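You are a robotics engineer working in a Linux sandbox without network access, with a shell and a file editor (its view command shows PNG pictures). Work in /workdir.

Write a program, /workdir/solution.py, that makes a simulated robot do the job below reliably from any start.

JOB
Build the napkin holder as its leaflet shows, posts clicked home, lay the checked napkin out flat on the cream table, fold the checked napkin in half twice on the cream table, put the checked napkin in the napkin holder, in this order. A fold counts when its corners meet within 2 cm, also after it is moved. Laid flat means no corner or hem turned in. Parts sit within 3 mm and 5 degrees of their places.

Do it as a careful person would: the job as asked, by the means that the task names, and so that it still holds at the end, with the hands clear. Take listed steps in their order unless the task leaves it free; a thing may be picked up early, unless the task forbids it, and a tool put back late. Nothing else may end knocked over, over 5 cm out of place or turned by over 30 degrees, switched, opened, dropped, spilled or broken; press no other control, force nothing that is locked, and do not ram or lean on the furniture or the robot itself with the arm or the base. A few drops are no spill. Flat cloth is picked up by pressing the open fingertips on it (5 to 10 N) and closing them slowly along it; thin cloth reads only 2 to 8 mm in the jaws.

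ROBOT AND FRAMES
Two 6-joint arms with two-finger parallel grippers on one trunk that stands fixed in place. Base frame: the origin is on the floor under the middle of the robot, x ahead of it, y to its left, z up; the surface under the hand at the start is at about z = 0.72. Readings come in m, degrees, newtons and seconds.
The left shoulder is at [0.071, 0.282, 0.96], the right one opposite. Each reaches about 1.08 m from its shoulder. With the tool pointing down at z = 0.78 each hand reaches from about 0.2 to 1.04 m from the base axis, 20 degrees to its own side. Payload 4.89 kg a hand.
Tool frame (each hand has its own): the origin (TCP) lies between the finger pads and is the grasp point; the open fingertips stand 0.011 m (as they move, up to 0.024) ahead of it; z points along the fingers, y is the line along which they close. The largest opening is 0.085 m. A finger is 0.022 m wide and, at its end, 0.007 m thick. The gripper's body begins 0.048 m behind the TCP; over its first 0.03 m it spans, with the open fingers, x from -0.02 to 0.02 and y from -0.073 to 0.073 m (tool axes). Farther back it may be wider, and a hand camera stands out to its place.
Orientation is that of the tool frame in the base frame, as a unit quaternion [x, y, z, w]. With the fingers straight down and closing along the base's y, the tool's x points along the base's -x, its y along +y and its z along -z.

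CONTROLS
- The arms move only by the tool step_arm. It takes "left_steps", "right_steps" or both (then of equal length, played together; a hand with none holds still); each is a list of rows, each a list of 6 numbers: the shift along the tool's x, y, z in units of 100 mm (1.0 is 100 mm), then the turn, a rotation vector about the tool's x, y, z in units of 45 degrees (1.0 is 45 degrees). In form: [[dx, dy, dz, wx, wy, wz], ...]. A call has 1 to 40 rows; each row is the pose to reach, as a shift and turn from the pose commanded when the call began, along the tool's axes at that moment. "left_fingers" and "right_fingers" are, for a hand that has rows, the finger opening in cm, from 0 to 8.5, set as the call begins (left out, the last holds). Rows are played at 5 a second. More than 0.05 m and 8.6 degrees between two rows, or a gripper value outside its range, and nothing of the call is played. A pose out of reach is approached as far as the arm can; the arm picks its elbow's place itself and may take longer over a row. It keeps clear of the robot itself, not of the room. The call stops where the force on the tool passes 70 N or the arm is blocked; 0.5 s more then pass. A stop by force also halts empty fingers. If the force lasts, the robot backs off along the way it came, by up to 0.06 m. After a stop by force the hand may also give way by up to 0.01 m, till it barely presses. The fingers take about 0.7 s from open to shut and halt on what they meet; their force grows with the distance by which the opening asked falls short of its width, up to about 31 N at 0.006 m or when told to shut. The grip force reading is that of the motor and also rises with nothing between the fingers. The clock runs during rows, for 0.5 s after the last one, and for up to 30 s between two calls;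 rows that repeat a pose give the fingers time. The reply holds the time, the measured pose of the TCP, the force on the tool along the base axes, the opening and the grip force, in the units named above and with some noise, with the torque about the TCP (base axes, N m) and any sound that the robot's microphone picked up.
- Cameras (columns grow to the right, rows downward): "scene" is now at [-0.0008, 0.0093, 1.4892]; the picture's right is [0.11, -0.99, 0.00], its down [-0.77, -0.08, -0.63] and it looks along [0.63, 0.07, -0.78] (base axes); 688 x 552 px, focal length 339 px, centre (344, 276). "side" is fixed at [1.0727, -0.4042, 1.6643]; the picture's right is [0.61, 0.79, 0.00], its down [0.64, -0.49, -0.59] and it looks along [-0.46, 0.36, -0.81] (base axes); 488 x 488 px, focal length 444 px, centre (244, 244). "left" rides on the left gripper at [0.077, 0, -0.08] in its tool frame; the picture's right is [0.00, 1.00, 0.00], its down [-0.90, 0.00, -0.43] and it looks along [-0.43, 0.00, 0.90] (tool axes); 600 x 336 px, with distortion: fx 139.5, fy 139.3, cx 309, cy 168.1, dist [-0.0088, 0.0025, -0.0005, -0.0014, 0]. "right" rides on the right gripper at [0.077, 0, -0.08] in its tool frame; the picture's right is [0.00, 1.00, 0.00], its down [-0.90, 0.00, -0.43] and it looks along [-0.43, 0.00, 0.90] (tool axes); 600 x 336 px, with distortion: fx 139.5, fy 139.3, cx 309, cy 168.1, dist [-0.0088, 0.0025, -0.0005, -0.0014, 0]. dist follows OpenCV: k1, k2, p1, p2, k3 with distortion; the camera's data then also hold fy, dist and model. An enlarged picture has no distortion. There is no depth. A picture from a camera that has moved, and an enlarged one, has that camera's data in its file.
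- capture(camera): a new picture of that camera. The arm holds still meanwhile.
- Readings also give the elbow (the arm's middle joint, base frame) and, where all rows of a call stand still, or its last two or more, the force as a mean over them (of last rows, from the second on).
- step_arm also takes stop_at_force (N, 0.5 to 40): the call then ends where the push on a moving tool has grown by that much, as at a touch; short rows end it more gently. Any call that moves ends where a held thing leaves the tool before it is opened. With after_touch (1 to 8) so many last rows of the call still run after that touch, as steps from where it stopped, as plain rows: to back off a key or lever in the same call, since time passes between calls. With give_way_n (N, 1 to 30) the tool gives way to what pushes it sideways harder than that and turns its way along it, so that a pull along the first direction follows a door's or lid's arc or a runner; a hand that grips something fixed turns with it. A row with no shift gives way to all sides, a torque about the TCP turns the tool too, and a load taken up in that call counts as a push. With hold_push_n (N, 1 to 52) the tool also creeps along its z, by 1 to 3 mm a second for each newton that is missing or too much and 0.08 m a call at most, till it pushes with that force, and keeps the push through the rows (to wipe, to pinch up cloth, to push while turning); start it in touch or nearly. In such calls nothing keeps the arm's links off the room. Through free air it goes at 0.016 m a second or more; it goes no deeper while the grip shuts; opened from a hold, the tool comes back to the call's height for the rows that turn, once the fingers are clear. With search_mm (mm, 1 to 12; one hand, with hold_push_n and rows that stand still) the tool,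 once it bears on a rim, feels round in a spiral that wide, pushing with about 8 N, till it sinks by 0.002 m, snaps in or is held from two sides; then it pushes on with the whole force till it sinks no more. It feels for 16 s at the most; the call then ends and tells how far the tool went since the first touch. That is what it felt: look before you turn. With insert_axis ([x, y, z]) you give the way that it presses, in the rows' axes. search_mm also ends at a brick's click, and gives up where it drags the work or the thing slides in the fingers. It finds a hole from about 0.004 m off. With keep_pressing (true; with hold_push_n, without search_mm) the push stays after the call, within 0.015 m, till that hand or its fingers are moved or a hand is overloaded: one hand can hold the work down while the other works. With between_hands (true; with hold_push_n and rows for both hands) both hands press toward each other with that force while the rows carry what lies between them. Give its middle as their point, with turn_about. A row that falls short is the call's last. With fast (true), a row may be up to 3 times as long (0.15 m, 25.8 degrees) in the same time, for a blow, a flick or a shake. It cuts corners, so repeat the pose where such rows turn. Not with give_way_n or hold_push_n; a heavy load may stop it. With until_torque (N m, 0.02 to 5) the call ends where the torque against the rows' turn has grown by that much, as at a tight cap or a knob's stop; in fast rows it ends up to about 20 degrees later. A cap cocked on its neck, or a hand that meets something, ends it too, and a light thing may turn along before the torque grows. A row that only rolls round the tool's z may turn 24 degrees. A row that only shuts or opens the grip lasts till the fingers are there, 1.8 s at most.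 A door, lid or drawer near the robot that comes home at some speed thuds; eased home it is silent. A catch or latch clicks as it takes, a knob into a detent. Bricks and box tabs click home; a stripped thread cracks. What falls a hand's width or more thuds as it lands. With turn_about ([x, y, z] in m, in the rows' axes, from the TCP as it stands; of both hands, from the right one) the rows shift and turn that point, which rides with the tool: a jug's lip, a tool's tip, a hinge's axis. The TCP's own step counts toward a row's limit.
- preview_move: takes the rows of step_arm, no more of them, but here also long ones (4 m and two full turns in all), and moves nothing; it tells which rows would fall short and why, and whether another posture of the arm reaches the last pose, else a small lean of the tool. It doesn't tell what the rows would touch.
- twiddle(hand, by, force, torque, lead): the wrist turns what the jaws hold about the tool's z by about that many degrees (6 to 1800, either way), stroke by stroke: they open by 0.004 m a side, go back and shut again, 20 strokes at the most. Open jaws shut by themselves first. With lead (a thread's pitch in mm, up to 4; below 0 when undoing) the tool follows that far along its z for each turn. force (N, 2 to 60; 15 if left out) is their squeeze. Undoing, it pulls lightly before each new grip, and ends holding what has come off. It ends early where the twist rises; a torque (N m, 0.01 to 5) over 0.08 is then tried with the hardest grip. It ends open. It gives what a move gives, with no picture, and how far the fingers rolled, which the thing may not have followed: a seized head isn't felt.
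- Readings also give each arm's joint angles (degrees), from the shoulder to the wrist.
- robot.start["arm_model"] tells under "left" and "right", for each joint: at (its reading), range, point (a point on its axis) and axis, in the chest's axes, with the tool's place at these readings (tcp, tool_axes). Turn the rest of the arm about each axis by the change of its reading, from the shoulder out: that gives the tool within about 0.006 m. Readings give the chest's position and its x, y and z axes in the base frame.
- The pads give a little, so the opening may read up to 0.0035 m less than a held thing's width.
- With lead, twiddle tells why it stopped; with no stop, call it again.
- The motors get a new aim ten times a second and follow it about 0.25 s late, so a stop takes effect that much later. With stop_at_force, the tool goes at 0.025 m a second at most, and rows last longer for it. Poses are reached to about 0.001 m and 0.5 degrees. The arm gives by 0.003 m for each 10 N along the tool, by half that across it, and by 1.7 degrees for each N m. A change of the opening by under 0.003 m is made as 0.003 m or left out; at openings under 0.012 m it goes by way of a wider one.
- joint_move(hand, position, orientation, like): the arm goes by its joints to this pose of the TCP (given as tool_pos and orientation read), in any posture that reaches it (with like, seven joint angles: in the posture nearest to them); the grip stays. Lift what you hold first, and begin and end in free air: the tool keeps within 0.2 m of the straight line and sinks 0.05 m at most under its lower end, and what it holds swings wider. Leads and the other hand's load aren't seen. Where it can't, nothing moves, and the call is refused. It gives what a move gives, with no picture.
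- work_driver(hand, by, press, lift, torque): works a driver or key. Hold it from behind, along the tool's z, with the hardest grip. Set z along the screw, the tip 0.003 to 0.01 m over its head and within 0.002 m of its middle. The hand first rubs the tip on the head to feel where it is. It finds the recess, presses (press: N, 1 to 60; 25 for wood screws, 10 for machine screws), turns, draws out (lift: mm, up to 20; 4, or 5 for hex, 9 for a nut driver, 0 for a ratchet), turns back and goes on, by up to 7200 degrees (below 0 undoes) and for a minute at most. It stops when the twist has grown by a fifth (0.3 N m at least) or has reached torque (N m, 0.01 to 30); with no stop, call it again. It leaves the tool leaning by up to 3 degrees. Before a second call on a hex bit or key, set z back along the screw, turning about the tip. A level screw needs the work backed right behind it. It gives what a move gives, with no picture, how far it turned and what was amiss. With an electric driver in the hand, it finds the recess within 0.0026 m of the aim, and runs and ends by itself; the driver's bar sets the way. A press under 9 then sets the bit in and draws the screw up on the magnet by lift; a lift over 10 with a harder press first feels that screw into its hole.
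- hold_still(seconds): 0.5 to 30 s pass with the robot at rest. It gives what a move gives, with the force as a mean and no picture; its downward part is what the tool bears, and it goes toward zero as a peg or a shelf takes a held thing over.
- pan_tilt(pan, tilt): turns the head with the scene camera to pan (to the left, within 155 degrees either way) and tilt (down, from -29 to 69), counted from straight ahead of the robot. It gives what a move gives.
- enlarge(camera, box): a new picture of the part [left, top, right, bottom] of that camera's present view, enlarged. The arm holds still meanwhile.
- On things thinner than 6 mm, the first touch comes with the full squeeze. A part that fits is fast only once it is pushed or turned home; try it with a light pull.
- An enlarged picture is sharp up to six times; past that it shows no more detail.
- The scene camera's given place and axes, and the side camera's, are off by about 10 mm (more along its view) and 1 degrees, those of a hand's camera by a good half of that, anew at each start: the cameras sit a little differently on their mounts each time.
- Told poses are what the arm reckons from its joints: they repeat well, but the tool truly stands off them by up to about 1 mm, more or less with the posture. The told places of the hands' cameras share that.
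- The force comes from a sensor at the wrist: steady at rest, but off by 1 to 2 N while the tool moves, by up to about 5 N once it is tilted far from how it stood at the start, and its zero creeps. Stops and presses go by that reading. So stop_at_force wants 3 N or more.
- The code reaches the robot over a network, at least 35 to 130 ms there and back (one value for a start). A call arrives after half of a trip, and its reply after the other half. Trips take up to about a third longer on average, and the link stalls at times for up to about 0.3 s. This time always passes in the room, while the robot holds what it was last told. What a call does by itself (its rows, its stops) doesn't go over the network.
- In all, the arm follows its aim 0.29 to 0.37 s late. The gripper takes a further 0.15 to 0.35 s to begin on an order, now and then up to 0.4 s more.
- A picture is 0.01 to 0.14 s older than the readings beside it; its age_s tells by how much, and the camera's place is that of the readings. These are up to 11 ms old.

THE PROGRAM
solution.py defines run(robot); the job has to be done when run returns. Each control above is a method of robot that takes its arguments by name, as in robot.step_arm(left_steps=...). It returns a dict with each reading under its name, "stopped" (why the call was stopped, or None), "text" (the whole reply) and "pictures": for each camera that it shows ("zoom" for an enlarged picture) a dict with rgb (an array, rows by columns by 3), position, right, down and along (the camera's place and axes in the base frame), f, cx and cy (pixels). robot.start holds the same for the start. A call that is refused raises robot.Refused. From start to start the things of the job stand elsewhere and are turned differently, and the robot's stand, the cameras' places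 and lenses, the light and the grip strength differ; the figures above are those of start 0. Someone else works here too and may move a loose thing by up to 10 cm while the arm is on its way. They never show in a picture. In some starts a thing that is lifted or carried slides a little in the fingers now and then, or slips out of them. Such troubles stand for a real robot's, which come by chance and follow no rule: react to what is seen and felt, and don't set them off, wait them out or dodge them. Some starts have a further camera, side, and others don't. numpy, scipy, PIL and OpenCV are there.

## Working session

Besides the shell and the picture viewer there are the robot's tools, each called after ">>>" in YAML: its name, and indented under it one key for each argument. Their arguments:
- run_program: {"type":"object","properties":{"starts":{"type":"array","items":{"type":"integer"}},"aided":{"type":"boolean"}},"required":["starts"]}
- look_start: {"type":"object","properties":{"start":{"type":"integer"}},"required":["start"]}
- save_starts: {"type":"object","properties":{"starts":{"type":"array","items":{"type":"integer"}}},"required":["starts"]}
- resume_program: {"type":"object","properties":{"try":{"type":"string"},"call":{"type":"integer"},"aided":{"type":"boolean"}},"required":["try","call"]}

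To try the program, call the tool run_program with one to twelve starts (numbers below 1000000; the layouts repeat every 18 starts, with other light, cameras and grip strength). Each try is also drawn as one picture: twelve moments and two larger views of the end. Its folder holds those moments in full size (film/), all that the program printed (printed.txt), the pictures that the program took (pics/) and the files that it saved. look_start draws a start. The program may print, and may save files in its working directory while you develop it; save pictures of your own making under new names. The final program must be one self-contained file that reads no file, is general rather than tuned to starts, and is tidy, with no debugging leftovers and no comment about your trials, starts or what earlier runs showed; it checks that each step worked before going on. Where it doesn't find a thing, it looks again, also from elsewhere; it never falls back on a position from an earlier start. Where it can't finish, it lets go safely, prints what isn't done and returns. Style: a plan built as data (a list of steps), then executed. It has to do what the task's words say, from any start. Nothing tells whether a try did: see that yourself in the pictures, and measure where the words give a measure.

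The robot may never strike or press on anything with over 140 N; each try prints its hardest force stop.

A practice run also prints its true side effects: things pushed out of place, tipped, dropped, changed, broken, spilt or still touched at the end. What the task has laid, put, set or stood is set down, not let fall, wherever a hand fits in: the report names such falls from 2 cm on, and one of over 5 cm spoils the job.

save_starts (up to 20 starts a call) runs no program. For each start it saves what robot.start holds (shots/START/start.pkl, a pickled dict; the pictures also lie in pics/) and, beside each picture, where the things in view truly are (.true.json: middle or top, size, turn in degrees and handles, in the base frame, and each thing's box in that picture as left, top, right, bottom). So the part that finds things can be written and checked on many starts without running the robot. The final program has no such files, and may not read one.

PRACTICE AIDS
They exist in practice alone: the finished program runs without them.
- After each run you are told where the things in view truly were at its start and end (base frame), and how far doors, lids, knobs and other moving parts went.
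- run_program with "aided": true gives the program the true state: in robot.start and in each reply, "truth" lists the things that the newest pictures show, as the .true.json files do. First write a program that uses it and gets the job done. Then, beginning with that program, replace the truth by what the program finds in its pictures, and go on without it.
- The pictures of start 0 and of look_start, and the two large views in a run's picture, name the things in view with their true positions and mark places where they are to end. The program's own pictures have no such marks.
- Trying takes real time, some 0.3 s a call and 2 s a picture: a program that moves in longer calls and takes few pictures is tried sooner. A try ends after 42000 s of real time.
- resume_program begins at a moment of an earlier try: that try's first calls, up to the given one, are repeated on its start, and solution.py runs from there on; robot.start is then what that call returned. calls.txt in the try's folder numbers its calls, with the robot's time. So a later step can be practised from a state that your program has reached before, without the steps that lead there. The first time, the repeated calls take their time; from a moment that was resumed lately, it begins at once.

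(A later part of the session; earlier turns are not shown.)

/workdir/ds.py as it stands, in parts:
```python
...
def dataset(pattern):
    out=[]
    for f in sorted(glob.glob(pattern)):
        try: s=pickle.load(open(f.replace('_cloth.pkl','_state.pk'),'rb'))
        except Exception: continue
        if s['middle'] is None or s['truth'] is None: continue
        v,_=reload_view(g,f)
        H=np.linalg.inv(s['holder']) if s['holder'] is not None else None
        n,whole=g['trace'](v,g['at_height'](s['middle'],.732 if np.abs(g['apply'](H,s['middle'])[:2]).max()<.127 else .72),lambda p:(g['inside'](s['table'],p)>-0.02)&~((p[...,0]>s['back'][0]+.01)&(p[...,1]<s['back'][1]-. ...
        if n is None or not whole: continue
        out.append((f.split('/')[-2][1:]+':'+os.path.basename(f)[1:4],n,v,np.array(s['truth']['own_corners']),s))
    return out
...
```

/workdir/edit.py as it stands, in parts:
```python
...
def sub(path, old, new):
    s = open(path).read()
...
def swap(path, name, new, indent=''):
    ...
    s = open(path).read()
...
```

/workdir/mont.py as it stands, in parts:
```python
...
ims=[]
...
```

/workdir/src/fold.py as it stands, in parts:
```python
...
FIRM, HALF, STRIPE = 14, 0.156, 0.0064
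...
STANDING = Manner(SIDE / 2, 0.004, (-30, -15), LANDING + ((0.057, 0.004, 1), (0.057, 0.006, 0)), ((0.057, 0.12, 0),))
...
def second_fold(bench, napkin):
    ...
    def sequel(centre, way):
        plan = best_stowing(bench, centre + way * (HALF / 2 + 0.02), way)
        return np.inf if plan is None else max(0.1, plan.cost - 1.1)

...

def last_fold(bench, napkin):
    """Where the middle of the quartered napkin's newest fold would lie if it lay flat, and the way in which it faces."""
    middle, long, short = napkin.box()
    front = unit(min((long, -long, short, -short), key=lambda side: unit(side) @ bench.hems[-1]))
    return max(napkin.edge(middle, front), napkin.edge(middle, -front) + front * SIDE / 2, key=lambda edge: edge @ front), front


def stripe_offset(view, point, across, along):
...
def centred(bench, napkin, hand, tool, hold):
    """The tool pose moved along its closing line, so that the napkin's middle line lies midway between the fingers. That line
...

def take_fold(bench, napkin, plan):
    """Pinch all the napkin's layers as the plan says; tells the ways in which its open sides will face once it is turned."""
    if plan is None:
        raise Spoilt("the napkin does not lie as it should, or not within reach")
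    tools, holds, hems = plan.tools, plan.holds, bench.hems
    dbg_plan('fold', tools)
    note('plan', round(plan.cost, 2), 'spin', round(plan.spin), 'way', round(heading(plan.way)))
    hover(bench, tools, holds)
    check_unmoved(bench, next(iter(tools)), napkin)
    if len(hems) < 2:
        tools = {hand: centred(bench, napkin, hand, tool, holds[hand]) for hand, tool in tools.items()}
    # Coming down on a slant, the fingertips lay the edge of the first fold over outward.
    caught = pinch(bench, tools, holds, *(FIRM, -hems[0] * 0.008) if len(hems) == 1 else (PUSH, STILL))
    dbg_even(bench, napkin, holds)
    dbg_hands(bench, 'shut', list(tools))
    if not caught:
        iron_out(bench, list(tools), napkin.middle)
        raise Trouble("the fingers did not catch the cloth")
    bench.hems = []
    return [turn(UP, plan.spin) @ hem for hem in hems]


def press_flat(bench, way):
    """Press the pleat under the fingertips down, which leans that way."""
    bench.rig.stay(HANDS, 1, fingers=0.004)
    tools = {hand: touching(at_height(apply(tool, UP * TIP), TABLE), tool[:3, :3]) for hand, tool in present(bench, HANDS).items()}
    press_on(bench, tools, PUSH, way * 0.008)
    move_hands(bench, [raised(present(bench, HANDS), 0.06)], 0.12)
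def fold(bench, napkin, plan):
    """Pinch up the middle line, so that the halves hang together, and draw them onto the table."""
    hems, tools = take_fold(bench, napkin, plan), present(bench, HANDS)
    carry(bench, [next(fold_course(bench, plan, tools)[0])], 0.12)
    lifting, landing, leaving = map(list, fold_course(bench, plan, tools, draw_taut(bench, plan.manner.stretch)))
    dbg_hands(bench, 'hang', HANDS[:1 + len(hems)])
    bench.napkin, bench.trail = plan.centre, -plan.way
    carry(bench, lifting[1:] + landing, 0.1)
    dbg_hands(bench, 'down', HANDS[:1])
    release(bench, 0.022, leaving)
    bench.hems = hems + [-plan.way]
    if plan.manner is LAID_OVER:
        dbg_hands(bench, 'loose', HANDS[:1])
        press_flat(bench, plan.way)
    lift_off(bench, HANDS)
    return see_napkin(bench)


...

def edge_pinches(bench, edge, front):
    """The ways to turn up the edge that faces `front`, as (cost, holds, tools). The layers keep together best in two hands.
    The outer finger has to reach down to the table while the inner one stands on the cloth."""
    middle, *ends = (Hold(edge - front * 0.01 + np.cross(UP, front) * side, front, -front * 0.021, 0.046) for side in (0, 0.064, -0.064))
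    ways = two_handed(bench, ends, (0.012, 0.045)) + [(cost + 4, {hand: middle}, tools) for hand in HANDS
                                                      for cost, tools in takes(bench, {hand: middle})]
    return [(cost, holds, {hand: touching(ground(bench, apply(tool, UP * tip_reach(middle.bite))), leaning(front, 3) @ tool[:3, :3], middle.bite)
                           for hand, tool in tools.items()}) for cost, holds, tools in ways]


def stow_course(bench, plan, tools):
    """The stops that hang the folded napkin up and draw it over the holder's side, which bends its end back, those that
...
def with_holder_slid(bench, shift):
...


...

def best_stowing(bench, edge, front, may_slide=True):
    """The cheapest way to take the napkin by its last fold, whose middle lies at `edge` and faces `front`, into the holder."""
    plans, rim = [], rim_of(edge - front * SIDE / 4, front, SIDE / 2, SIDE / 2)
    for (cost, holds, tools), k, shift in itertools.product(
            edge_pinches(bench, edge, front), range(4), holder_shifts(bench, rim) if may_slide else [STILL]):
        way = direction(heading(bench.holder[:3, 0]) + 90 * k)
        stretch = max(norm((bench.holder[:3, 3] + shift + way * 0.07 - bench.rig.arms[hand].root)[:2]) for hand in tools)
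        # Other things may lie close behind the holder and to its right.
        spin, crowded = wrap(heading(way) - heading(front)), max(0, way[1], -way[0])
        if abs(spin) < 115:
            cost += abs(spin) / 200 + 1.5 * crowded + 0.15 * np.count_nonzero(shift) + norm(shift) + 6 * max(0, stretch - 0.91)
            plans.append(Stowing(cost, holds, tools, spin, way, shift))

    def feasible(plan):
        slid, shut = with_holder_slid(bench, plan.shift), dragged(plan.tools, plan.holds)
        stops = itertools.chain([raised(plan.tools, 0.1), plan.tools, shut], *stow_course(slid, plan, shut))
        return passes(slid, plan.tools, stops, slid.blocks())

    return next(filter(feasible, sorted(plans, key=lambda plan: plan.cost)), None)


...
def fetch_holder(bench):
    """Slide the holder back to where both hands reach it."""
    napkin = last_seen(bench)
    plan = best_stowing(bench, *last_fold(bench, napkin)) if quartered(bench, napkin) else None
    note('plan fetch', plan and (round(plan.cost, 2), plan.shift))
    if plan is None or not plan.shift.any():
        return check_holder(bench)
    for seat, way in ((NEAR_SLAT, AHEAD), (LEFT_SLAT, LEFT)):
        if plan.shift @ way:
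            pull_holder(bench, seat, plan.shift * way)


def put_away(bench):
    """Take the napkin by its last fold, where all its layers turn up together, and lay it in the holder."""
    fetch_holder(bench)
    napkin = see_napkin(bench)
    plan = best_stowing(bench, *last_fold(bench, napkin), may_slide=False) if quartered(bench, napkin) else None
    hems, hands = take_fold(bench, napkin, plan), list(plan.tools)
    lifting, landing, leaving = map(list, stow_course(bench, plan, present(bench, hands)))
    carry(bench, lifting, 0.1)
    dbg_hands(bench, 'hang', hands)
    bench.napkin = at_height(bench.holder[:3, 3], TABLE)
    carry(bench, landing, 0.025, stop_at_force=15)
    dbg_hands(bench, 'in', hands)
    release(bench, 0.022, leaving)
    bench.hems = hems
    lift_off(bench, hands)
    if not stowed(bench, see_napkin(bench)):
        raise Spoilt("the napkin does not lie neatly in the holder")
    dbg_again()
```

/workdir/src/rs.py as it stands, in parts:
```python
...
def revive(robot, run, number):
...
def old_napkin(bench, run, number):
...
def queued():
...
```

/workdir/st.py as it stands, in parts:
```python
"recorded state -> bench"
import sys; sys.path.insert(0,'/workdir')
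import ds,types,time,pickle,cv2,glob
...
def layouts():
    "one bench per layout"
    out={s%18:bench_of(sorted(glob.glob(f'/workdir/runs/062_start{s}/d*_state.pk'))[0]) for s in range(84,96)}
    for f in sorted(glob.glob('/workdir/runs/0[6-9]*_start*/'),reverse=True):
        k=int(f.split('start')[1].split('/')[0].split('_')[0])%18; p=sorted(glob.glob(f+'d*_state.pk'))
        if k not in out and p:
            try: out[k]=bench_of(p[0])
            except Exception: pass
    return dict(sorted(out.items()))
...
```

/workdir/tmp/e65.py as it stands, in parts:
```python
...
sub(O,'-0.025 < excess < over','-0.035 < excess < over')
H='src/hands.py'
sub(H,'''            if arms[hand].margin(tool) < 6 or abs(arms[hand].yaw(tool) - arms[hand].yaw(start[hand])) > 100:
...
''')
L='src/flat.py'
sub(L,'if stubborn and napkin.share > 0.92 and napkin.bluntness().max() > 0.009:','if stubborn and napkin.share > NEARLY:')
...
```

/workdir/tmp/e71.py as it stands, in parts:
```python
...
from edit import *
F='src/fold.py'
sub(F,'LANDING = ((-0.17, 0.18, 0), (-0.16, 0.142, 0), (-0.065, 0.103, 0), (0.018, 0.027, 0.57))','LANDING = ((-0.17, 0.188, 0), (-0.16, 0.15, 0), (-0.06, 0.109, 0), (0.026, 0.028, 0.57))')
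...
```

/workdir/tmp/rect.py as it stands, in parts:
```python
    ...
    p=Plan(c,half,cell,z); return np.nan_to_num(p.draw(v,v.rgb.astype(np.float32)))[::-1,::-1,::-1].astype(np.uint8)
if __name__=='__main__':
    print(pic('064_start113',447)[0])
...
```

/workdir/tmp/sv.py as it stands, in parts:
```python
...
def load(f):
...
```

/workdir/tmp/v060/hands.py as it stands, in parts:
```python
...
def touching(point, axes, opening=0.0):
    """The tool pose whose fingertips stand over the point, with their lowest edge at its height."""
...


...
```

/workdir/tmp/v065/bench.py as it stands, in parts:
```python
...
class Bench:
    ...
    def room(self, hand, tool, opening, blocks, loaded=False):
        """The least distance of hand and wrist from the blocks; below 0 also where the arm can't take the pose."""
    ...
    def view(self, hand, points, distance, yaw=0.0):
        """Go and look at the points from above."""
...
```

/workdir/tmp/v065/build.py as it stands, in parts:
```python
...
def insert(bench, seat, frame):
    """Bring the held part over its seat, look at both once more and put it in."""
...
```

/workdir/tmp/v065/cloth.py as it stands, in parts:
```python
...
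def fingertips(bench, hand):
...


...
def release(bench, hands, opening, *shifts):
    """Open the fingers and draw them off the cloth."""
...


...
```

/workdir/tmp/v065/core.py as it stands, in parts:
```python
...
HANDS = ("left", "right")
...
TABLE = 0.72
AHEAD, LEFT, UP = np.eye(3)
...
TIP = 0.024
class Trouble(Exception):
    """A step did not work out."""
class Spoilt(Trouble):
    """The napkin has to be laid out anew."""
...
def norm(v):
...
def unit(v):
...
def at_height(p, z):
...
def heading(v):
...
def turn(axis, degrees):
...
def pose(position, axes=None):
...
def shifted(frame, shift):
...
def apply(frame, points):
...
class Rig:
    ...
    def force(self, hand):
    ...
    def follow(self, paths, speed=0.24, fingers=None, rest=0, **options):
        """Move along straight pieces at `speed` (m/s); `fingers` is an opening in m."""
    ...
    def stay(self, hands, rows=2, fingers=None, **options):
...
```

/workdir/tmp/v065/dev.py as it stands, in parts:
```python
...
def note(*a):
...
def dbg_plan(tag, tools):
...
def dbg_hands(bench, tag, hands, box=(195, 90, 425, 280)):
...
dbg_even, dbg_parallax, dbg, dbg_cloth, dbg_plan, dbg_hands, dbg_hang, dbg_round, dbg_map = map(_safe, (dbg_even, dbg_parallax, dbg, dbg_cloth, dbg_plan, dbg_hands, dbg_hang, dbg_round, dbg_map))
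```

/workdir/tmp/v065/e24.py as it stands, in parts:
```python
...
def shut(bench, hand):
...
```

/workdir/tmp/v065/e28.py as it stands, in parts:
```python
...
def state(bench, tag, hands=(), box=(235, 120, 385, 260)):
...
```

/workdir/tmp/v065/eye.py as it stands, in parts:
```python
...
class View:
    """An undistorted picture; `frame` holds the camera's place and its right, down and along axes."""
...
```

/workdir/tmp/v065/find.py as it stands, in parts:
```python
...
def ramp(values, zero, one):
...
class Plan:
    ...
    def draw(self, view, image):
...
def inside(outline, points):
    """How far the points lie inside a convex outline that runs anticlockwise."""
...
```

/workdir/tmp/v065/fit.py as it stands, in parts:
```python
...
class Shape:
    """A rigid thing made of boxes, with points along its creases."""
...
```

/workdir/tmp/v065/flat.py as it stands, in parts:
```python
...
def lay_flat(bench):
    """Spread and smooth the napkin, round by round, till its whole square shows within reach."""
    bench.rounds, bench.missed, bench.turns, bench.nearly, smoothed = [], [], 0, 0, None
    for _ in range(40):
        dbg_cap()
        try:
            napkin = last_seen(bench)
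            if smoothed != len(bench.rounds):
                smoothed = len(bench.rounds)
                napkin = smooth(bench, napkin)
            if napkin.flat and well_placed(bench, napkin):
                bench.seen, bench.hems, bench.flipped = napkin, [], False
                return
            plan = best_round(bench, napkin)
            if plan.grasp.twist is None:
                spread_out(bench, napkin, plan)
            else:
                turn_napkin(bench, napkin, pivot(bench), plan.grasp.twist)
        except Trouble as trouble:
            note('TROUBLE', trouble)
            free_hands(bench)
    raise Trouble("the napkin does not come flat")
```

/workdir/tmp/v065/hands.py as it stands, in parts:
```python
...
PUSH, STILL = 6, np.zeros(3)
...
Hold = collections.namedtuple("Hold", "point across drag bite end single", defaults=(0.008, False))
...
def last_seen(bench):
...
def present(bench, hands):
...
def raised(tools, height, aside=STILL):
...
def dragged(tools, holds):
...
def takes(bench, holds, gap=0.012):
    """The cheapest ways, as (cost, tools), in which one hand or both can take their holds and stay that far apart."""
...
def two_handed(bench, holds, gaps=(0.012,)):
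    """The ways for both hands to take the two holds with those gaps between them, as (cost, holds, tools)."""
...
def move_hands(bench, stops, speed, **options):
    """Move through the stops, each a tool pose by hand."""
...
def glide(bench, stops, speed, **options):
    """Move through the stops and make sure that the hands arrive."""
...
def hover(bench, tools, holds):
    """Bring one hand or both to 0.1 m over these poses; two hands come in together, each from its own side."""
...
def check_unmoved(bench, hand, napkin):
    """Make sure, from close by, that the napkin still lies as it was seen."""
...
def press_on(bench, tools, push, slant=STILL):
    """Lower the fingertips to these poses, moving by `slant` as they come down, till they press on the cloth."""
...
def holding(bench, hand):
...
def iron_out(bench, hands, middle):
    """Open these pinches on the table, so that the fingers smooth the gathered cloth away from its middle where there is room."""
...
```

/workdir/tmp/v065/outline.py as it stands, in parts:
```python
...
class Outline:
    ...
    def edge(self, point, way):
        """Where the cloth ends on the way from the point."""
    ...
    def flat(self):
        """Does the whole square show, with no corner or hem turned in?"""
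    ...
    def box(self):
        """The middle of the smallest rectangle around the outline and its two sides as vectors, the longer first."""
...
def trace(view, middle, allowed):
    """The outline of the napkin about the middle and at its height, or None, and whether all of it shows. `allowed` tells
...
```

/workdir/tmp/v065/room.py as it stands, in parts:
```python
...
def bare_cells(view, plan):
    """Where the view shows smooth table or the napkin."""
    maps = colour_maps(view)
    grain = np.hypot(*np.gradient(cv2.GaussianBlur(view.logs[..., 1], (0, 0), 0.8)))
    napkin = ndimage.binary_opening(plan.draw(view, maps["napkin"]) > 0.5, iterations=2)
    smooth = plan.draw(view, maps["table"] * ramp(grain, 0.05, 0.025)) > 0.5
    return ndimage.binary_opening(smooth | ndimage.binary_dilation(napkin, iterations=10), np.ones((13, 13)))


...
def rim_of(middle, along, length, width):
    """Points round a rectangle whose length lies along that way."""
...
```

```bash
cd /workdir && cat ds.py | head -40; cat > tmp/gl.py <<'E'
import sys; sys.path.insert(0,'/workdir')
from st import *
def vload(f):
    d=pickle.load(open(f,'rb'))[0]
    v=View.__new__(View); v.__dict__.update(d); v.fingers=[(Shape(b),f) for b,f in d['fingers']]
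    v.logs=np.log(cv2.GaussianBlur(v.rgb.astype(np.float32),(0,0),0.7)+12); return v
if __name__=='__main__':
  for r in sys.argv[1:]:
    out=[]
    for f in sorted(glob.glob(f'runs/{r}/d*_cloth.pkl'))[::3]:
        v=vload(f); s=pickle.load(open(f.replace('cloth.pkl','state.pk'),'rb'))
        if s['middle'] is None: continue
        n,_=trace(v,at_height(s['middle'],TABLE),lambda p:inside(s['table'],p)>-.02)
        g=n.plan.draw(v,v.logs[...,1]); top=np.percentile(v.logs[...,1],90)
        out.append('%d:%d/%d'%(np.exp(top)-12,(g[n.mask]>top-.1).sum(),(g[n.depths>.02]>top-.1).sum()))
    print(r,' '.join(out))
E
python3 tmp/gl.py 063_start100 063_start101 063_start107 064_start119 065_start131 065_start123 065_start125
```

```text
"""dev: dataset of traced napkins"""
from lib import *
import numpy as np,cv2,glob,pickle,os
g=load('core','eye','fit','find','outline')
def dataset(pattern):
    out=[]
    for f in sorted(glob.glob(pattern)):
        try: s=pickle.load(open(f.replace('_cloth.pkl','_state.pk'),'rb'))
        except Exception: continue
        if s['middle'] is None or s['truth'] is None: continue
        v,_=reload_view(g,f)
        H=np.linalg.inv(s['holder']) if s['holder'] is not None else None
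        n,whole=g['trace'](v,g['at_height'](s['middle'],.732 if np.abs(g['apply'](H,s['middle'])[:2]).max()<.127 else .72),lambda p:(g['inside'](s['table'],p)>-0.02)&~((p[...,0]>s['back'][0]+.01)&(p[...,1]<s['back'][1]-.03)))
        if n is None or not whole: continue
        out.append((f.split('/')[-2][1:]+':'+os.path.basename(f)[1:4],n,v,np.array(s['truth']['own_corners']),s))
    return out
def ortho(n,v,half=0.21,k=1.5):
    im=np.nan_to_num(n.plan.draw(v,v.rgb.astype(np.float32))); c=n.plan.cells(n.middle).astype(int); h=int(half/n.plan.cell)
    im=cv2.resize(np.ascontiguousarray(im[c[0]-h:c[0]+h,c[1]-h:c[1]+h][::-1,::-1]),None,fx=k,fy=k,interpolation=cv2.INTER_CUBIC).clip(0,255).astype(np.uint8)
    px=lambda p:tuple(((c+h-1-n.plan.cells(p))[::-1]*k+k/2).astype(int).tolist())
    return im,px
063_start100 191:56/11 176:762/147 188:1530/943 197:362/170 200:499/258 203:248/102 183:302/119 197:257/111 190:339/147 188:1094/589 185:1245/820 199:278/126Traceback (most recent call last):
  File "/workdir/tmp/gl.py", line 11, in <module>
    v=vload(f); s=pickle.load(open(f.replace('cloth.pkl','state.pk'),'rb'))
                  ~~~~~~~~~~~^^^^^^^^^^^^^^^^^^^^^^^^^^^^^^^^^^^^^^^^^^^^^^
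EOFError: Ran out of input
```

```bash
cd /workdir && grep -n "def tip_reach" -A4 src/*.py | head; grep -n "def touching" -A4 src/*.py | head; cat edit.py; cat > tmp/e72.py <<'E'
import sys; sys.path.insert(0,'/workdir')
from edit import *
sub('src/room.py','''    smooth = plan.draw(view, maps["table"] * ramp(grain, 0.05, 0.025)) > 0.5
''','''    glare = view.rgb.min(2) > 175
    smooth = plan.draw(view, np.maximum(maps["table"], glare) * ramp(grain, 0.05, 0.025)) > 0.5
''')
swap('src/hands.py','pinch','''def shut(bench, hands):
    """Shut the fingers, anew if they stay slack; tells whether all hold cloth."""
    rig, weak, bench.pinches = bench.rig, list(hands), sorted({*bench.pinches, *hands})
    for openings in ((0,), (0,), (0.006, 0)):
        for opening in openings if weak else ():
            rig.stay(weak, 4, fingers=opening)
        weak = [hand for hand in hands if rig.state[hand + "_gripper_force"] < 14]
        note('weak', [(rig.opening(hand), rig.state[hand + '_gripper_force']) for hand in weak]) if weak else 0
    note('pinch', [(rig.opening(hand), rig.state[hand + '_gripper_force']) for hand in hands])
    return all(holding(bench, hand) for hand in hands)


def pinch(bench, tools, holds, push, slant=STILL):
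    """Gather the cloth into a pleat, take the weight off the fingertips and shut them; tells whether all have caught it."""
    rig = bench.rig
    press_on(bench, tools, push, slant)
    longest, bench.pinches = max(norm(hold.drag) for hold in holds.values()), sorted({*bench.pinches, *tools})
    if move_hands(bench, [dragged(present(bench, tools), holds)], max(longest / 4, 0.001),
                  rest=1 if longest else 4, fingers=min(hold.end for hold in holds.values()), hold_push_n=push)["stopped"]:
        raise Trouble("the fingers met something hard while they shut")
    rig.follow({hand: [shifted(rig.tool(hand), UP * 0.00065 * max(rig.force(hand)[2] - 1.5, push - 2))] for hand in tools})
    return shut(bench, tools)
''')
swap('src/fold.py','last_fold','''def last_fold(bench, napkin):
    """The middle of the pleat that stands along the quartered napkin's newest fold, and the way in which that fold faces."""
    middle, long, short = napkin.box()
    front = unit(min((long, -long, short, -short), key=lambda side: unit(side) @ bench.hems[-1]))
    left, right = (napkin.edge(middle + np.cross(UP, front) * side, front) for side in (0.06, -0.06))
    return (left + right) / 2 - front * 0.008, unit(np.cross(left - right, UP))
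''')
swap('src/fold.py','take_fold','''def take_fold(bench, napkin, plan):
    """Take all the napkin's layers as the plan says; tells the ways in which its open sides will face once it is turned."""
    if plan is None or len(bench.missed) > 2:
        raise Spoilt("the napkin does not lie as it should, or not within reach")
    tools, holds, hems = plan.tools, plan.holds, bench.hems
    dbg_plan('fold', tools)
    note('plan', round(plan.cost, 2), 'spin', round(plan.spin), 'way', round(heading(plan.way)), getattr(plan, 'lean', ''))
    hover(bench, tools, holds)
    check_unmoved(bench, next(iter(tools)), napkin)
    if len(hems) == 2:
        glide(bench, [raised(tools, 0.03)], 0.12)
        move_hands(bench, [raised(tools, -0.0035 * len(bench.missed))], 0.025, stop_at_force=6)
        dbg_hands(bench, 'at', list(tools))
        caught = shut(bench, tools)
    else:
        tools = {hand: centred(bench, napkin, hand, tool, holds[hand]) for hand, tool in tools.items()}
        # Coming down on a slant, the fingertips lay the edge of the first fold over outward.
        caught = pinch(bench, tools, holds, *(FIRM, -hems[0] * 0.008) if hems else (PUSH, STILL))
    dbg_hands(bench, 'shut', list(tools))
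    if not caught:
        bench.missed.append((None, napkin.middle))
        if len(hems) < 2:
            iron_out(bench, list(tools), napkin.middle)
        raise Trouble("the fingers did not catch the cloth")
    bench.hems, bench.missed = [], []
    return [turn(UP, plan.spin) @ hem for hem in hems]
''')
swap('src/fold.py','edge_pinches','''def pleat_grips(bench, pleat, front):
    """The ways to take the standing pleat by its faces, as (cost, holds, tools). The layers keep together best in two hands."""
    middle, *ends = (Hold(pleat + np.cross(UP, front) * side, front, STILL, 0.036) for side in (0, 0.066, -0.066))
    ways = two_handed(bench, ends, (0.012, 0.045)) + [(cost + 4, {hand: middle}, tools) for hand in HANDS
                                                      for cost, tools in takes(bench, {hand: middle})]
    return [(cost, holds, {hand: touching(at_height(apply(tool, UP * TIP), TABLE + 0.008 + 0.006 * abs(tool[2, 0])), tool[:3, :3])
                           for hand, tool in tools.items()}) for cost, holds, tools in ways]
''')
sub('src/fold.py','centre + way * (HALF / 2 + 0.02), way)','centre + way * STANDING.landing[-1][0], way)')
sub('src/fold.py','''def best_stowing(bench, edge, front, may_slide=True):
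    """The cheapest way to take the napkin by its last fold, whose middle lies at `edge` and faces `front`, into the holder."""
    plans, rim = [], rim_of(edge - front''','''def best_stowing(bench, pleat, front, may_slide=True):
    """The cheapest way to take the napkin into the holder by the pleat on its side that faces `front`."""
    plans, rim = [], rim_of(pleat - front''')
sub('src/fold.py','edge_pinches(bench, edge, front), range','pleat_grips(bench, pleat, front), range')
sub('src/fold.py','"""Take the napkin by its last fold, where all its layers turn up together, and lay it in the holder."""','"""Take the napkin by the pleat of its last fold and lay it in the holder."""')
sub('src/flat.py','bench.seen, bench.hems, bench.flipped = napkin, [], False','bench.seen, bench.hems, bench.missed, bench.flipped = napkin, [], [], False')
E
python3 tmp/e72.py
cat > src/x2.py <<'E'
RUN, PIC = '065_start124', 99
def run(robot):
    queued()
    bench = revive(robot, RUN, PIC); rig = bench.rig; napkin = old_napkin(bench, RUN, PIC); bench.missed = []
    plan = second_fold(bench, napkin); G = globals(); hov = hover; G['AGAIN'] = False
    G['hover'] = lambda b, t, h: glide(b, [raised(t, 0.1)], 0.15, fingers=0.038)
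    bench.seen = fold(bench, napkin, plan); G['hover'] = hov
    G['fetch_holder'] = lambda b: 0; see = see_napkin; G['see_napkin'] = lambda b: (G.update(see_napkin=see), last_seen(b))[1]
    try: put_away(bench)
    finally: print(''.join(l[6:] for l in open('log.txt') if l.startswith('   >>')))
E
./mk.py core eye fit find outline bench build hands room flat fold dev rs x2; echo "STANDING = STANDING._replace(leans=(0,))" > tmp/queue.txt
```

```text
src/cl0.py:49:def tip_reach(o):
src/cl0.py-50-    return float(np.interp(o, [0, .02, .035, .045, .06, .07, .08, .085], [.024, .0242, .0235, .022, .019, .016, .0128, .011]))
src/cl0.py-51-def pinch(rig, frames, opening=0.06, push=6, rows=4):
src/cl0.py-52-    tcp = {h: shifted(F, -F[:3, 2] * tip_reach(opening)) for h, F in frames.items()}
src/cl0.py-53-    rig.follow({h: [shifted(F, UP * 0.09), shifted(F, UP * 0.007)] for h, F in tcp.items()}, fingers=opening)
--
src/fit.py:144:def tip_reach(opening):
src/fit.py-145-    """How far the fingertips stand ahead of the TCP."""
src/fit.py-146-    return float(np.interp(opening, (0.02, 0.035, 0.045, 0.06, 0.07, 0.085), (TIP, 0.0235, 0.022, 0.019, 0.016, 0.011)))
src/fit.py-147-
src/bench.py:187:def touching(point, axes, opening=0.0):
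src/bench.py-188-    """The tool pose whose fingertips stand over the point, with their lowest edge at its height."""
src/bench.py-189-    drop = 0.011 * abs(axes[2, 0]) + (opening / 2 + 0.007) * abs(axes[2, 1])
src/bench.py-190-    return pose(point + UP * drop - axes[:, 2] * tip_reach(opening), axes)
src/bench.py-191-
--
src/cloth.py:114:def touching(point, axes, opening=0.0):
src/cloth.py-115-    """The tool pose whose fingertips stand over the point, with their lowest edge at its height."""
src/cloth.py-116-    drop = 0.011 * abs(axes[2, 0]) + (opening / 2 + 0.007) * abs(axes[2, 1])
src/cloth.py-117-    return pose(point + UP * drop - axes[:, 2] * tip_reach(opening), axes)
"dev: small source editing helpers"
import re
def sub(path, old, new):
    s = open(path).read()
    assert s.count(old) == 1, (path, s.count(old), old)
    open(path, 'w').write(s.replace(old, new))
def swap(path, name, new, indent=''):
    "replace a def by name; empty new removes it"
    s = open(path).read()
    start = re.search(rf'^{indent}def {name}\(', s, re.M).start()
    ends = [x for x in re.finditer(r'\n\n+( *)\S', s[start:]) if len(x.group(1)) <= len(indent)]
    end = start + ends[0].start() if ends else len(s.rstrip('\n'))
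    open(path, 'w').write(s[:start] + new.strip('\n') + s[end:] if new.strip() else s[:start].rstrip('\n') + s[end:])
```

>>> resume_program:
  try: "065_start124"
  call: 568
  aided: true

```text
start 124: the program ran to its end; ended at 1192 s after 48 calls; force stops 0; side effects: none; picture: runs/072_start124/film.png
truly, at the start (base frame, m): oak slat middle [0.374, 0.002, 0.736], turned -88.0 degrees; oak slat middle [0.326, -0.004, 0.736], turned -81.0 degrees; oak slat middle [0.554, -0.183, 0.736], turned 1.0 degrees; oak slat middle [0.588, -0.219, 0.736], turned -2.0 degrees; grooved post middle [0.526, -0.322, 0.735], turned 172.0 degrees; grooved post middle [0.519, -0.401, 0.735], turned -72.0 degrees; grooved post middle [0.34, -0.163, 0.735], turned -143.0 degrees; grooved post middle [0.412, -0.275, 0.735], turned -113.0 degrees; checked napkin middle [0.569, 0.338, 0.741], its own corners [[0.517, 0.345, 0.734], [0.577, 0.25, 0.722], [0.649, 0.351, 0.721], [0.518, 0.461, 0.721]], 20% lying open; cream table top [0.635, -0.32, 0.72], turned -90.0 degrees; napkin holder top [0.54, -0.005, 0.732], turned -90.0 degrees; napkin holder leaflet middle [0.821, -0.305, 0.853], turned -93.0 degrees; napkin holder middle [0.54, -0.005, 0.73], turned -90.0 degrees
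truly, at the end (base frame, m): oak slat middle [0.513, -0.14, 0.76], turned 179.0 degrees; oak slat middle [0.511, -0.361, 0.76], turned 0.0 degrees; oak slat middle [0.403, -0.249, 0.76], turned -90.0 degrees; oak slat middle [0.622, -0.25, 0.76], turned 90.0 degrees; grooved post middle [0.623, -0.141, 0.756], turned 179.0 degrees; grooved post middle [0.622, -0.361, 0.756], turned 90.0 degrees; grooved post middle [0.402, -0.359, 0.756], turned -1.0 degrees; grooved post middle [0.403, -0.139, 0.756], turned -92.0 degrees; checked napkin middle [0.511, -0.259, 0.736], its own corners [[0.428, -0.34, 0.734], [0.441, -0.343, 0.741], [0.458, -0.357, 0.733], [0.436, -0.34, 0.733]], 25% lying open; cream table top [0.635, -0.32, 0.72], turned -90.0 degrees; napkin holder top [0.513, -0.25, 0.732], turned -90.0 degrees; napkin holder middle [0.513, -0.25, 0.73], turned -90.0 degrees; napkin holder leaflet middle [0.821, -0.305, 0.853], turned -93.0 degrees; shutter rail middle [0.575, 0.81, 0.816], turned -90.0 degrees; fittings block middle [0.45, 0.85, 0.74], turned -90.0 degrees; rail block middle [0.575, 0.85, 0.733], turned -90.0 degrees
truly, parts that move: left front window handle turns from 0 (shut) to 90 (open) degrees: 0 at the start, 0 to 0 on the way, 0 at the end
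STANDING = STANDING._replace(leans=(0,))
fold [('l', [0.645, 0.224], -90, 0), ('r', [0.645, 0.101], 90, 15)]
plan 0.81 spin 0 way 0 0
unmoved 0 48
centred left -0.0015245117166656711 0.43
centred right -0.0040027533120738455 0.43
pinch [(0.0036, 30.9), (0.0023, 31.1)]
shut o 0.0036 [[798, 85, 2], [495, 90, 1], [495, 90, 2], [792, 84, 3]] d [303, 1, 297, 6, 303, 297] tool []
shut o 0.0023 [[798, 85, 2], [495, 90, 1], [495, 90, 2], [792, 84, 3]] d [303, 1, 297, 6, 303, 297] tool []
span 0.115 0.117
hang o 0.0036 [[651, 88, 32], [642, 86, 36], [631, 86, 41], [660, 90, 41]] d [10, 12, 29, 13, 22, 19] tool []
hang o 0.0023 [[649, 88, 32], [642, 86, 36], [630, 86, 41], [659, 90, 41]] d [8, 13, 29, 14, 21, 18] tool []
down o 0.004 [[549, 97, 1], [549, 97, 5], [554, 94, 4], [561, 98, 1]] d [4, 6, 9, 12, 7, 13] tool []
cloth 1 #24 a=0.247 box=0.173x0.161 open=0.24 top=0.74  d=[3, 6, 9, 13, 7, 13] z=[1, 4, 4, 1]
fold [('l', [0.71, 0.236], -91, 0), ('r', [0.708, 0.112], 89, 8)]
plan 0.66 spin 1 way 0 
unmoved 0 32
at o 0.0359 [[549, 97, 1], [549, 96, 4], [554, 93, 4], [562, 97, 1]] d [3, 6, 9, 13, 7, 13] tool []
at o 0.0357 [[549, 97, 1], [549, 96, 4], [554, 93, 4], [562, 97, 1]] d [3, 6, 9, 13, 7, 13] tool []
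pinch [(0.0032, 31.6), (0.0027, 30.9)]
shut o 0.0032 [[557, 91, 1], [570, 84, 2], [575, 78, 1], [566, 94, 1]] d [15, 8, 18, 9, 22, 11] tool []
shut o 0.0027 [[557, 91, 1], [570, 84, 2], [575, 78, 1], [566, 94, 1]] d [15, 8, 18, 9, 22, 11] tool []
hang o 0.0032 [[380, -339, 10], [377, -342, 25], [374, -354, 46], [388, -337, 15]] d [16, 24, 38, 10, 39, 16] tool []
hang o 0.0027 [[378, -340, 10], [377, -342, 25], [374, -354, 46], [388, -337, 15]] d [15, 24, 38, 12, 39, 16] tool []
in o 0.0027 [[429, -340, 14], [442, -343, 21], [459, -357, 13], [436, -340, 13]] d [15, 23, 29, 7, 34, 10] tool []
in o 0.0027 [[429, -340, 14], [442, -343, 21], [459, -357, 13], [436, -340, 13]] d [15, 23, 29, 7, 34, 10] tool []
cloth 2 #48 a=0.255 box=0.173x0.171 open=0.25 top=0.756  d=[15, 23, 28, 8, 34, 10] z=[14, 21, 13, 13]
FINISHED 369
```

```bash
cd /workdir && ls runs/072_start124/*.jpg; grep -n "^#" runs/072_start124/log.txt | sed -n 26,38p | cut -c1-330; ./mont.py out 3 0.9 runs/072_start124/s*l_at.jpg runs/072_start124/s03*l_shut.jpg runs/072_start124/s*l_in.jpg runs/072_start124/s*r_at.jpg runs/072_start124/s03*r_shut.jpg runs/072_start124/s*r_in.jpg
```

```text
runs/072_start124/c001.jpg
runs/072_start124/c002.jpg
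runs/072_start124/s011l_shut.jpg
runs/072_start124/s012r_shut.jpg
runs/072_start124/s015l_hang.jpg
runs/072_start124/s016r_hang.jpg
runs/072_start124/s018l_down.jpg
runs/072_start124/s031l_at.jpg
runs/072_start124/s032r_at.jpg
runs/072_start124/s034l_shut.jpg
runs/072_start124/s035r_shut.jpg
runs/072_start124/s038l_hang.jpg
runs/072_start124/s039r_hang.jpg
runs/072_start124/s041l_in.jpg
runs/072_start124/s042r_in.jpg
41:#26 t=1151.6 real=153 step_arm {'right_steps': 18, 'right_fingers': 3.5999999999999996} | r [0.71, -0.0096, 0.8946] F[0.0, -0.5, -0.5] o=0.0357 g=0.1 
42:#27 t=1153.5 real=154 step_arm {'left_steps': 5, 'right_steps': 5} | l [0.7101, 0.237, 0.8519] F[0.3, 0.1, 0.3] o=0.0359 g=0.0 | r [0.7083, 0.111, 0.8541] F[0.2, -0.3, -0.2] o=0.0357 g=0.1 
43:#28 t=1153.5 real=154 enlarge {'camera': 'left', 'box': [206, 144, 315, 220]} 
45:#29 t=1155.0 real=156 step_arm {'left_steps': 3, 'right_steps': 3} | l [0.7092, 0.2356, 0.7821] F[0.4, -0.4, 0.3] o=0.0359 g=0.0 | r [0.7079, 0.1122, 0.7849] F[0.3, -0.1, 0.7] o=0.0357 g=0.0 
46:#30 t=1157.2 real=159 step_arm {'stop_at_force': 6, 'left_steps': 7, 'right_steps': 7} | l [0.7102, 0.2363, 0.7516] F[0.5, -0.4, 0.3] o=0.0359 g=0.0 | r [0.7077, 0.1124, 0.7538] F[0.0, 0.2, 0.6] o=0.0357 g=0.1 
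47:#31 t=1157.2 real=160 enlarge {'camera': 'left', 'box': [195, 90, 425, 280]} 
49:#32 t=1157.2 real=161 enlarge {'camera': 'right', 'box': [195, 90, 425, 280]} 
51:#33 t=1159.7 real=176 step_arm {'left_steps': 4, 'left_fingers': 0.0, 'right_steps': 4, 'right_fingers': 0.0} | l [0.7102, 0.2362, 0.7518] F[0.2, -1.4, 1.1] o=0.0032 g=31.6 | r [0.7079, 0.1127, 0.7544] F[0.2, 1.6, 2.4] o=0.0027 g=30.9 
53:#34 t=1159.7 real=178 enlarge {'camera': 'left', 'box': [195, 90, 425, 280]} 
55:#35 t=1159.7 real=179 enlarge {'camera': 'right', 'box': [195, 90, 425, 280]} 
57:#36 t=1168.8 real=234 step_arm {'left_steps': 40, 'right_steps': 40} | l [0.3493, -0.1896, 0.9464] F[0.4, -0.9, 0.5] o=0.0032 g=30.7 | r [0.3458, -0.3101, 0.9516] F[0.5, 0.5, -0.1] o=0.0027 g=30.6 
58:#37 t=1171.8 real=264 step_arm {'left_steps': 11, 'right_steps': 11} | l [0.4925, -0.1899, 0.8545] F[0.4, -1.2, 1.1] o=0.0032 g=30.6 | r [0.4887, -0.3115, 0.8588] F[1.0, 1.0, -1.2] o=0.0027 g=31.3 
59:#38 t=1171.8 real=266 enlarge {'camera': 'left', 'box': [195, 90, 425, 280]} 
```

View /workdir/tmp/out.png

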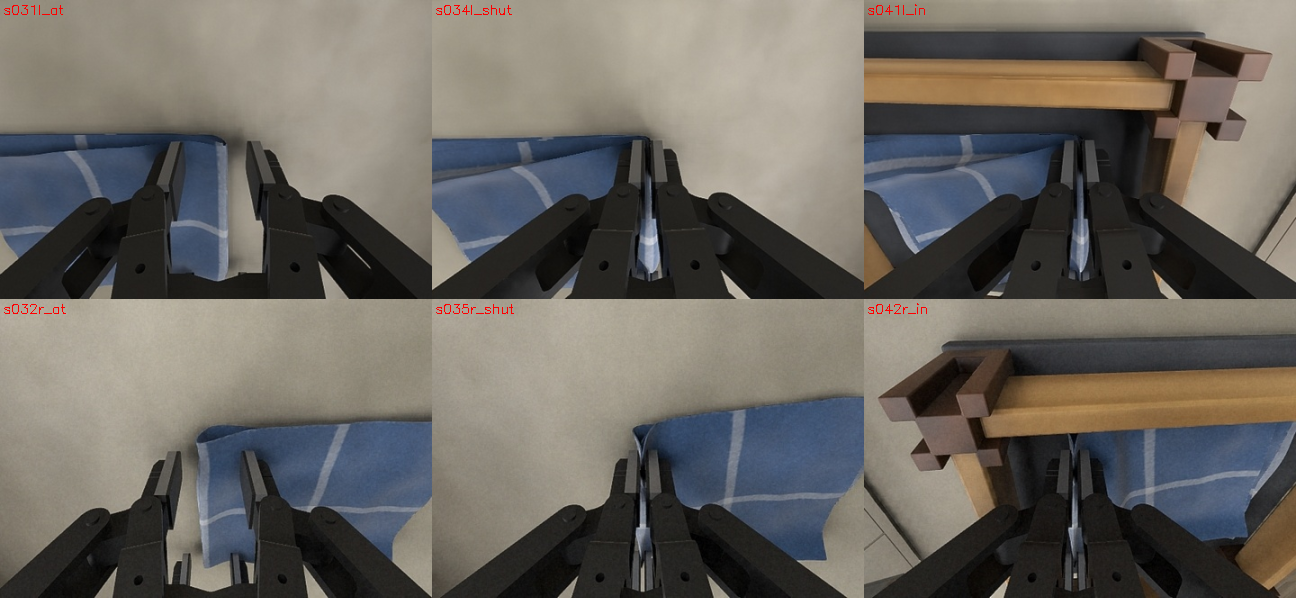

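```bash
cd /workdir && sed -n '/^class Bench/,/def blocks/p' src/bench.py | head -40; cat > tmp/e73.py <<'E'
import sys; sys.path.insert(0,'/workdir')
from edit import *
swap('src/fold.py','last_fold','''def last_fold(bench, napkin):
    """The left and the right end of the pleat that stands along the quartered napkin's newest fold: where the hands left it,
    unless the napkin shows it elsewhere."""
    middle, long, short = napkin.box()
    front = unit(min((long, -long, short, -short), key=lambda side: unit(side) @ bench.hems[-1]))
    ends = np.array([napkin.edge(middle + np.cross(UP, front) * side, front) for side in (0.064, -0.064)]) - front * 0.008
    left = np.array(sorted(bench.pleat, key=lambda end: norm(end - ends[0])))
    note('pleat', (1000 * (ends - left) @ np.array([front, np.cross(UP, front)]).T).round().tolist())
    return left if np.linalg.norm(ends - left, axis=1).max() < 0.018 else ends
''')
swap('src/fold.py','pleat_grips','''def pleat_grips(bench, ends, front):
    """The ways to take the standing pleat by its faces, as (cost, holds, tools). The layers keep together best in two hands."""
    middle, *ends = (Hold(point, front, STILL, GAPE) for point in (ends.mean(0), *ends))
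    ways = two_handed(bench, ends, (0.006, 0.045)) + [(cost + 4, {hand: middle}, tools) for hand in HANDS
                                                      for cost, tools in takes(bench, {hand: middle})]
    return [(cost, holds, {hand: pose(holds[hand].point + UP * HIGH - tool[:3, 2] * TIP, tool[:3, :3]) for hand, tool in tools.items()})
            for cost, holds, tools in ways]


GAPE, HIGH = 0.026, 0.011
''')
sub('src/fold.py','best_stowing(bench, centre + way * STANDING.landing[-1][0], way)','best_stowing(bench, centre + way * STANDING.landing[-1][0] + np.outer((0.066, -0.066), np.cross(UP, way)))')
sub('src/fold.py','''def best_stowing(bench, pleat, front, may_slide=True):
    """The cheapest way to take the napkin into the holder by the pleat on its side that faces `front`."""
    plans, rim = [], rim_of(pleat - front''','''def best_stowing(bench, ends, may_slide=True):
    """The cheapest way to take the napkin into the holder by the left and the right end of its pleat."""
    front = unit(np.cross(ends[0] - ends[1], UP))
    plans, rim = [], rim_of(ends.mean(0) - front''')
sub('src/fold.py','pleat_grips(bench, pleat, front), range','pleat_grips(bench, ends, front), range')
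s=open('src/fold.py').read().replace('*last_fold(bench','last_fold(bench'); open('src/fold.py','w').write(s)
sub('src/fold.py','''    release(bench, 0.022, leaving)
    bench.hems = hems + [-plan.way]''','''    bench.pleat = [at_height(fingertips(bench, hand), TABLE) for hand in HANDS]
    release(bench, 0.022, leaving)
    bench.hems = hems + [-plan.way]''')
sub('src/fold.py','''        slid, shut = with_holder_slid(bench, plan.shift), dragged(plan.tools, plan.holds)
        stops = itertools.chain([raised(plan.tools, 0.1), plan.tools, shut], *stow_course(slid, plan, shut))''','''        slid = with_holder_slid(bench, plan.shift)
        stops = itertools.chain([raised(plan.tools, 0.1), plan.tools], *stow_course(slid, plan, plan.tools))''')
E
python3 tmp/e73.py; sed -i 's/if l.startswith(.   >>.)/if l[6:10] in "down at o shut hang in o clot plea pinc"/' src/x2.py; sed -i 's/finally: print(.*/finally: print("".join(l[6:].split(" tool")[0].strip() + "\\n" for l in open("log.txt") if l.startswith("   >>") and l[6:10] in "down at o shut hang in o clot plea pinc"))/' src/x2.py
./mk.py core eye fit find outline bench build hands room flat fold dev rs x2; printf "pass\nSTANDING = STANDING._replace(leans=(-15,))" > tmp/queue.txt
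```

```text
class Bench:
    """What is known of the table and the things on it; moves the hands past them."""

    def __init__(self, robot):
        self.rig = Rig(robot)
        self.eyes = {hand: Eye(self.rig, hand) for hand in HANDS}
        self.holder = self.table = self.heap = self.load = None
        self.back, self.back_end = 2.0, 2.0
        self.spot = self.berth = self.napkin = self.seen = self.trail = None
        self.hems, self.pinches, self.rounds, self.missed = [], [], [], []
        self.turns, self.nearly, self.flipped = 0, 0, False
        self.fitted, self.loose, self.clicked = {}, [], set()

    def things(self, skip=None):
        """The plate and the parts, as (shape, frame)."""
        if self.holder is None:
            return []
        return ([(PLATE, self.holder)] + [(shape, self.holder @ SEATS[seat]) for seat, shape in self.fitted.items()]
                + [(part.shape, part.frame) for part in self.loose if part is not skip])

    def fixtures(self):
        """The table, the robot's stand and trunk, and whatever stands behind the work and beside the table."""
        lean = turn((0, 1, 0), 30)
        blocks = [block((1, 0, TABLE - 1), (2, 2, 1)), block((-0.1, 0, 0.4), (0.28, 0.7, 0.4)), block((-0.2, 0, 0.5), (0.25, 0.06, 1)),
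                  block(vec(self.back, self.back_end - 2, TABLE) + lean[:, 0], (1, 2, 0.33), lean)]
        if self.table is not None:
            (near, _, _), (far, left, _) = self.table.min(0), self.table.max(0)
            blocks += [block((near + 1, left + 1.12, TABLE), (1, 1, 0.2)), block((far + 1.01, 0, TABLE + 1.11), (1, 3, 1))]
        return blocks

    def blocks(self, skip=None):
```

>>> resume_program:
  try: "065_start124"
  call: 568
  aided: true

```text
start 124: the program crashed; ended at 1160 s after 35 calls; force stops 0; side effects: nh napkin is still touched; picture: runs/073_start124/film.png
truly, at the start (base frame, m): oak slat middle [0.374, 0.002, 0.736], turned -88.0 degrees; oak slat middle [0.326, -0.004, 0.736], turned -81.0 degrees; oak slat middle [0.554, -0.183, 0.736], turned 1.0 degrees; oak slat middle [0.588, -0.219, 0.736], turned -2.0 degrees; grooved post middle [0.526, -0.322, 0.735], turned 172.0 degrees; grooved post middle [0.519, -0.401, 0.735], turned -72.0 degrees; grooved post middle [0.34, -0.163, 0.735], turned -143.0 degrees; grooved post middle [0.412, -0.275, 0.735], turned -113.0 degrees; checked napkin middle [0.569, 0.338, 0.741], its own corners [[0.517, 0.345, 0.734], [0.577, 0.25, 0.722], [0.649, 0.351, 0.721], [0.518, 0.461, 0.721]], 20% lying open; cream table top [0.635, -0.32, 0.72], turned -90.0 degrees; napkin holder top [0.54, -0.005, 0.732], turned -90.0 degrees; napkin holder leaflet middle [0.821, -0.305, 0.853], turned -93.0 degrees; napkin holder middle [0.54, -0.005, 0.73], turned -90.0 degrees
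truly, at the end (base frame, m): oak slat middle [0.513, -0.14, 0.76], turned 179.0 degrees; oak slat middle [0.511, -0.361, 0.76], turned 0.0 degrees; oak slat middle [0.403, -0.249, 0.76], turned -90.0 degrees; oak slat middle [0.622, -0.25, 0.76], turned 90.0 degrees; grooved post middle [0.623, -0.141, 0.756], turned 179.0 degrees; grooved post middle [0.622, -0.361, 0.756], turned 90.0 degrees; grooved post middle [0.402, -0.359, 0.756], turned -1.0 degrees; grooved post middle [0.403, -0.139, 0.756], turned -92.0 degrees; checked napkin middle [0.637, 0.172, 0.724], its own corners [[0.563, 0.09, 0.721], [0.555, 0.096, 0.723], [0.559, 0.093, 0.723], [0.57, 0.093, 0.721]], 23% lying open; napkin holder top [0.513, -0.25, 0.732], turned -90.0 degrees; napkin holder middle [0.513, -0.25, 0.73], turned -90.0 degrees; napkin holder leaflet middle [0.821, -0.305, 0.853], turned -93.0 degrees
truly, parts that move: left front window handle turns from 0 (shut) to 90 (open) degrees: 0 at the start, 0 to 0 on the way, 0 at the end
pass
pinch [(0.0036, 30.4), (0.0027, 30.9)]
shut o 0.0036 [[797, 82, 1], [495, 91, 1], [496, 90, 2], [791, 83, 3]] d [302, 2, 295, 6, 301, 296]
shut o 0.0027 [[797, 82, 1], [495, 91, 1], [496, 90, 2], [791, 83, 3]] d [302, 2, 295, 6, 301, 296]
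hang o 0.0032 [[647, 83, 36], [641, 87, 35], [636, 84, 41], [656, 88, 41]] d [7, 8, 20, 11, 12, 16]
hang o 0.0027 [[647, 83, 36], [641, 87, 35], [637, 84, 41], [656, 88, 41]] d [7, 8, 19, 11, 11, 16]
down o 0.0036 [[565, 90, 1], [557, 97, 2], [561, 93, 2], [571, 94, 1]] d [11, 6, 10, 7, 5, 14]
cloth 1 #24 a=0.243 box=0.170x0.161 open=0.24 top=0.745  d=[11, 6, 11, 7, 6, 15] z=[1, 2, 2, 1]
pleat [[4.0, 4.0], [11.0, -9.0]]
at o 0.026 [[564, 89, 1], [556, 96, 2], [560, 92, 2], [571, 93, 1]] d [11, 6, 11, 8, 5, 15]
at o 0.0256 [[564, 89, 1], [556, 96, 2], [560, 92, 2], [571, 93, 1]] d [11, 6, 11, 8, 5, 15]
pinch [(0.0032, 30.8), (0.0, 25.1)]
shut o 0.0032 [[563, 90, 1], [555, 96, 3], [559, 93, 3], [570, 93, 1]] d [10, 5, 11, 8, 5, 15]
shut o 0.0 [[563, 90, 1], [555, 96, 3], [559, 93, 3], [570, 93, 1]] d [10, 5, 11, 8, 5, 15]

Traceback (most recent call last):
  File "solution.py", line 2918, in run
    try: put_away(bench)
         ~~~~~~~~^^^^^^^
  File "solution.py", line 2709, in put_away
    hems, hands = take_fold(bench, napkin, plan), list(plan.tools)
                  ~~~~~~~~~^^^^^^^^^^^^^^^^^^^^^
  File "solution.py", line 2554, in take_fold
    raise Trouble("the fingers did not catch the cloth")
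<run_path>.Trouble: the fingers did not catch the cloth
```

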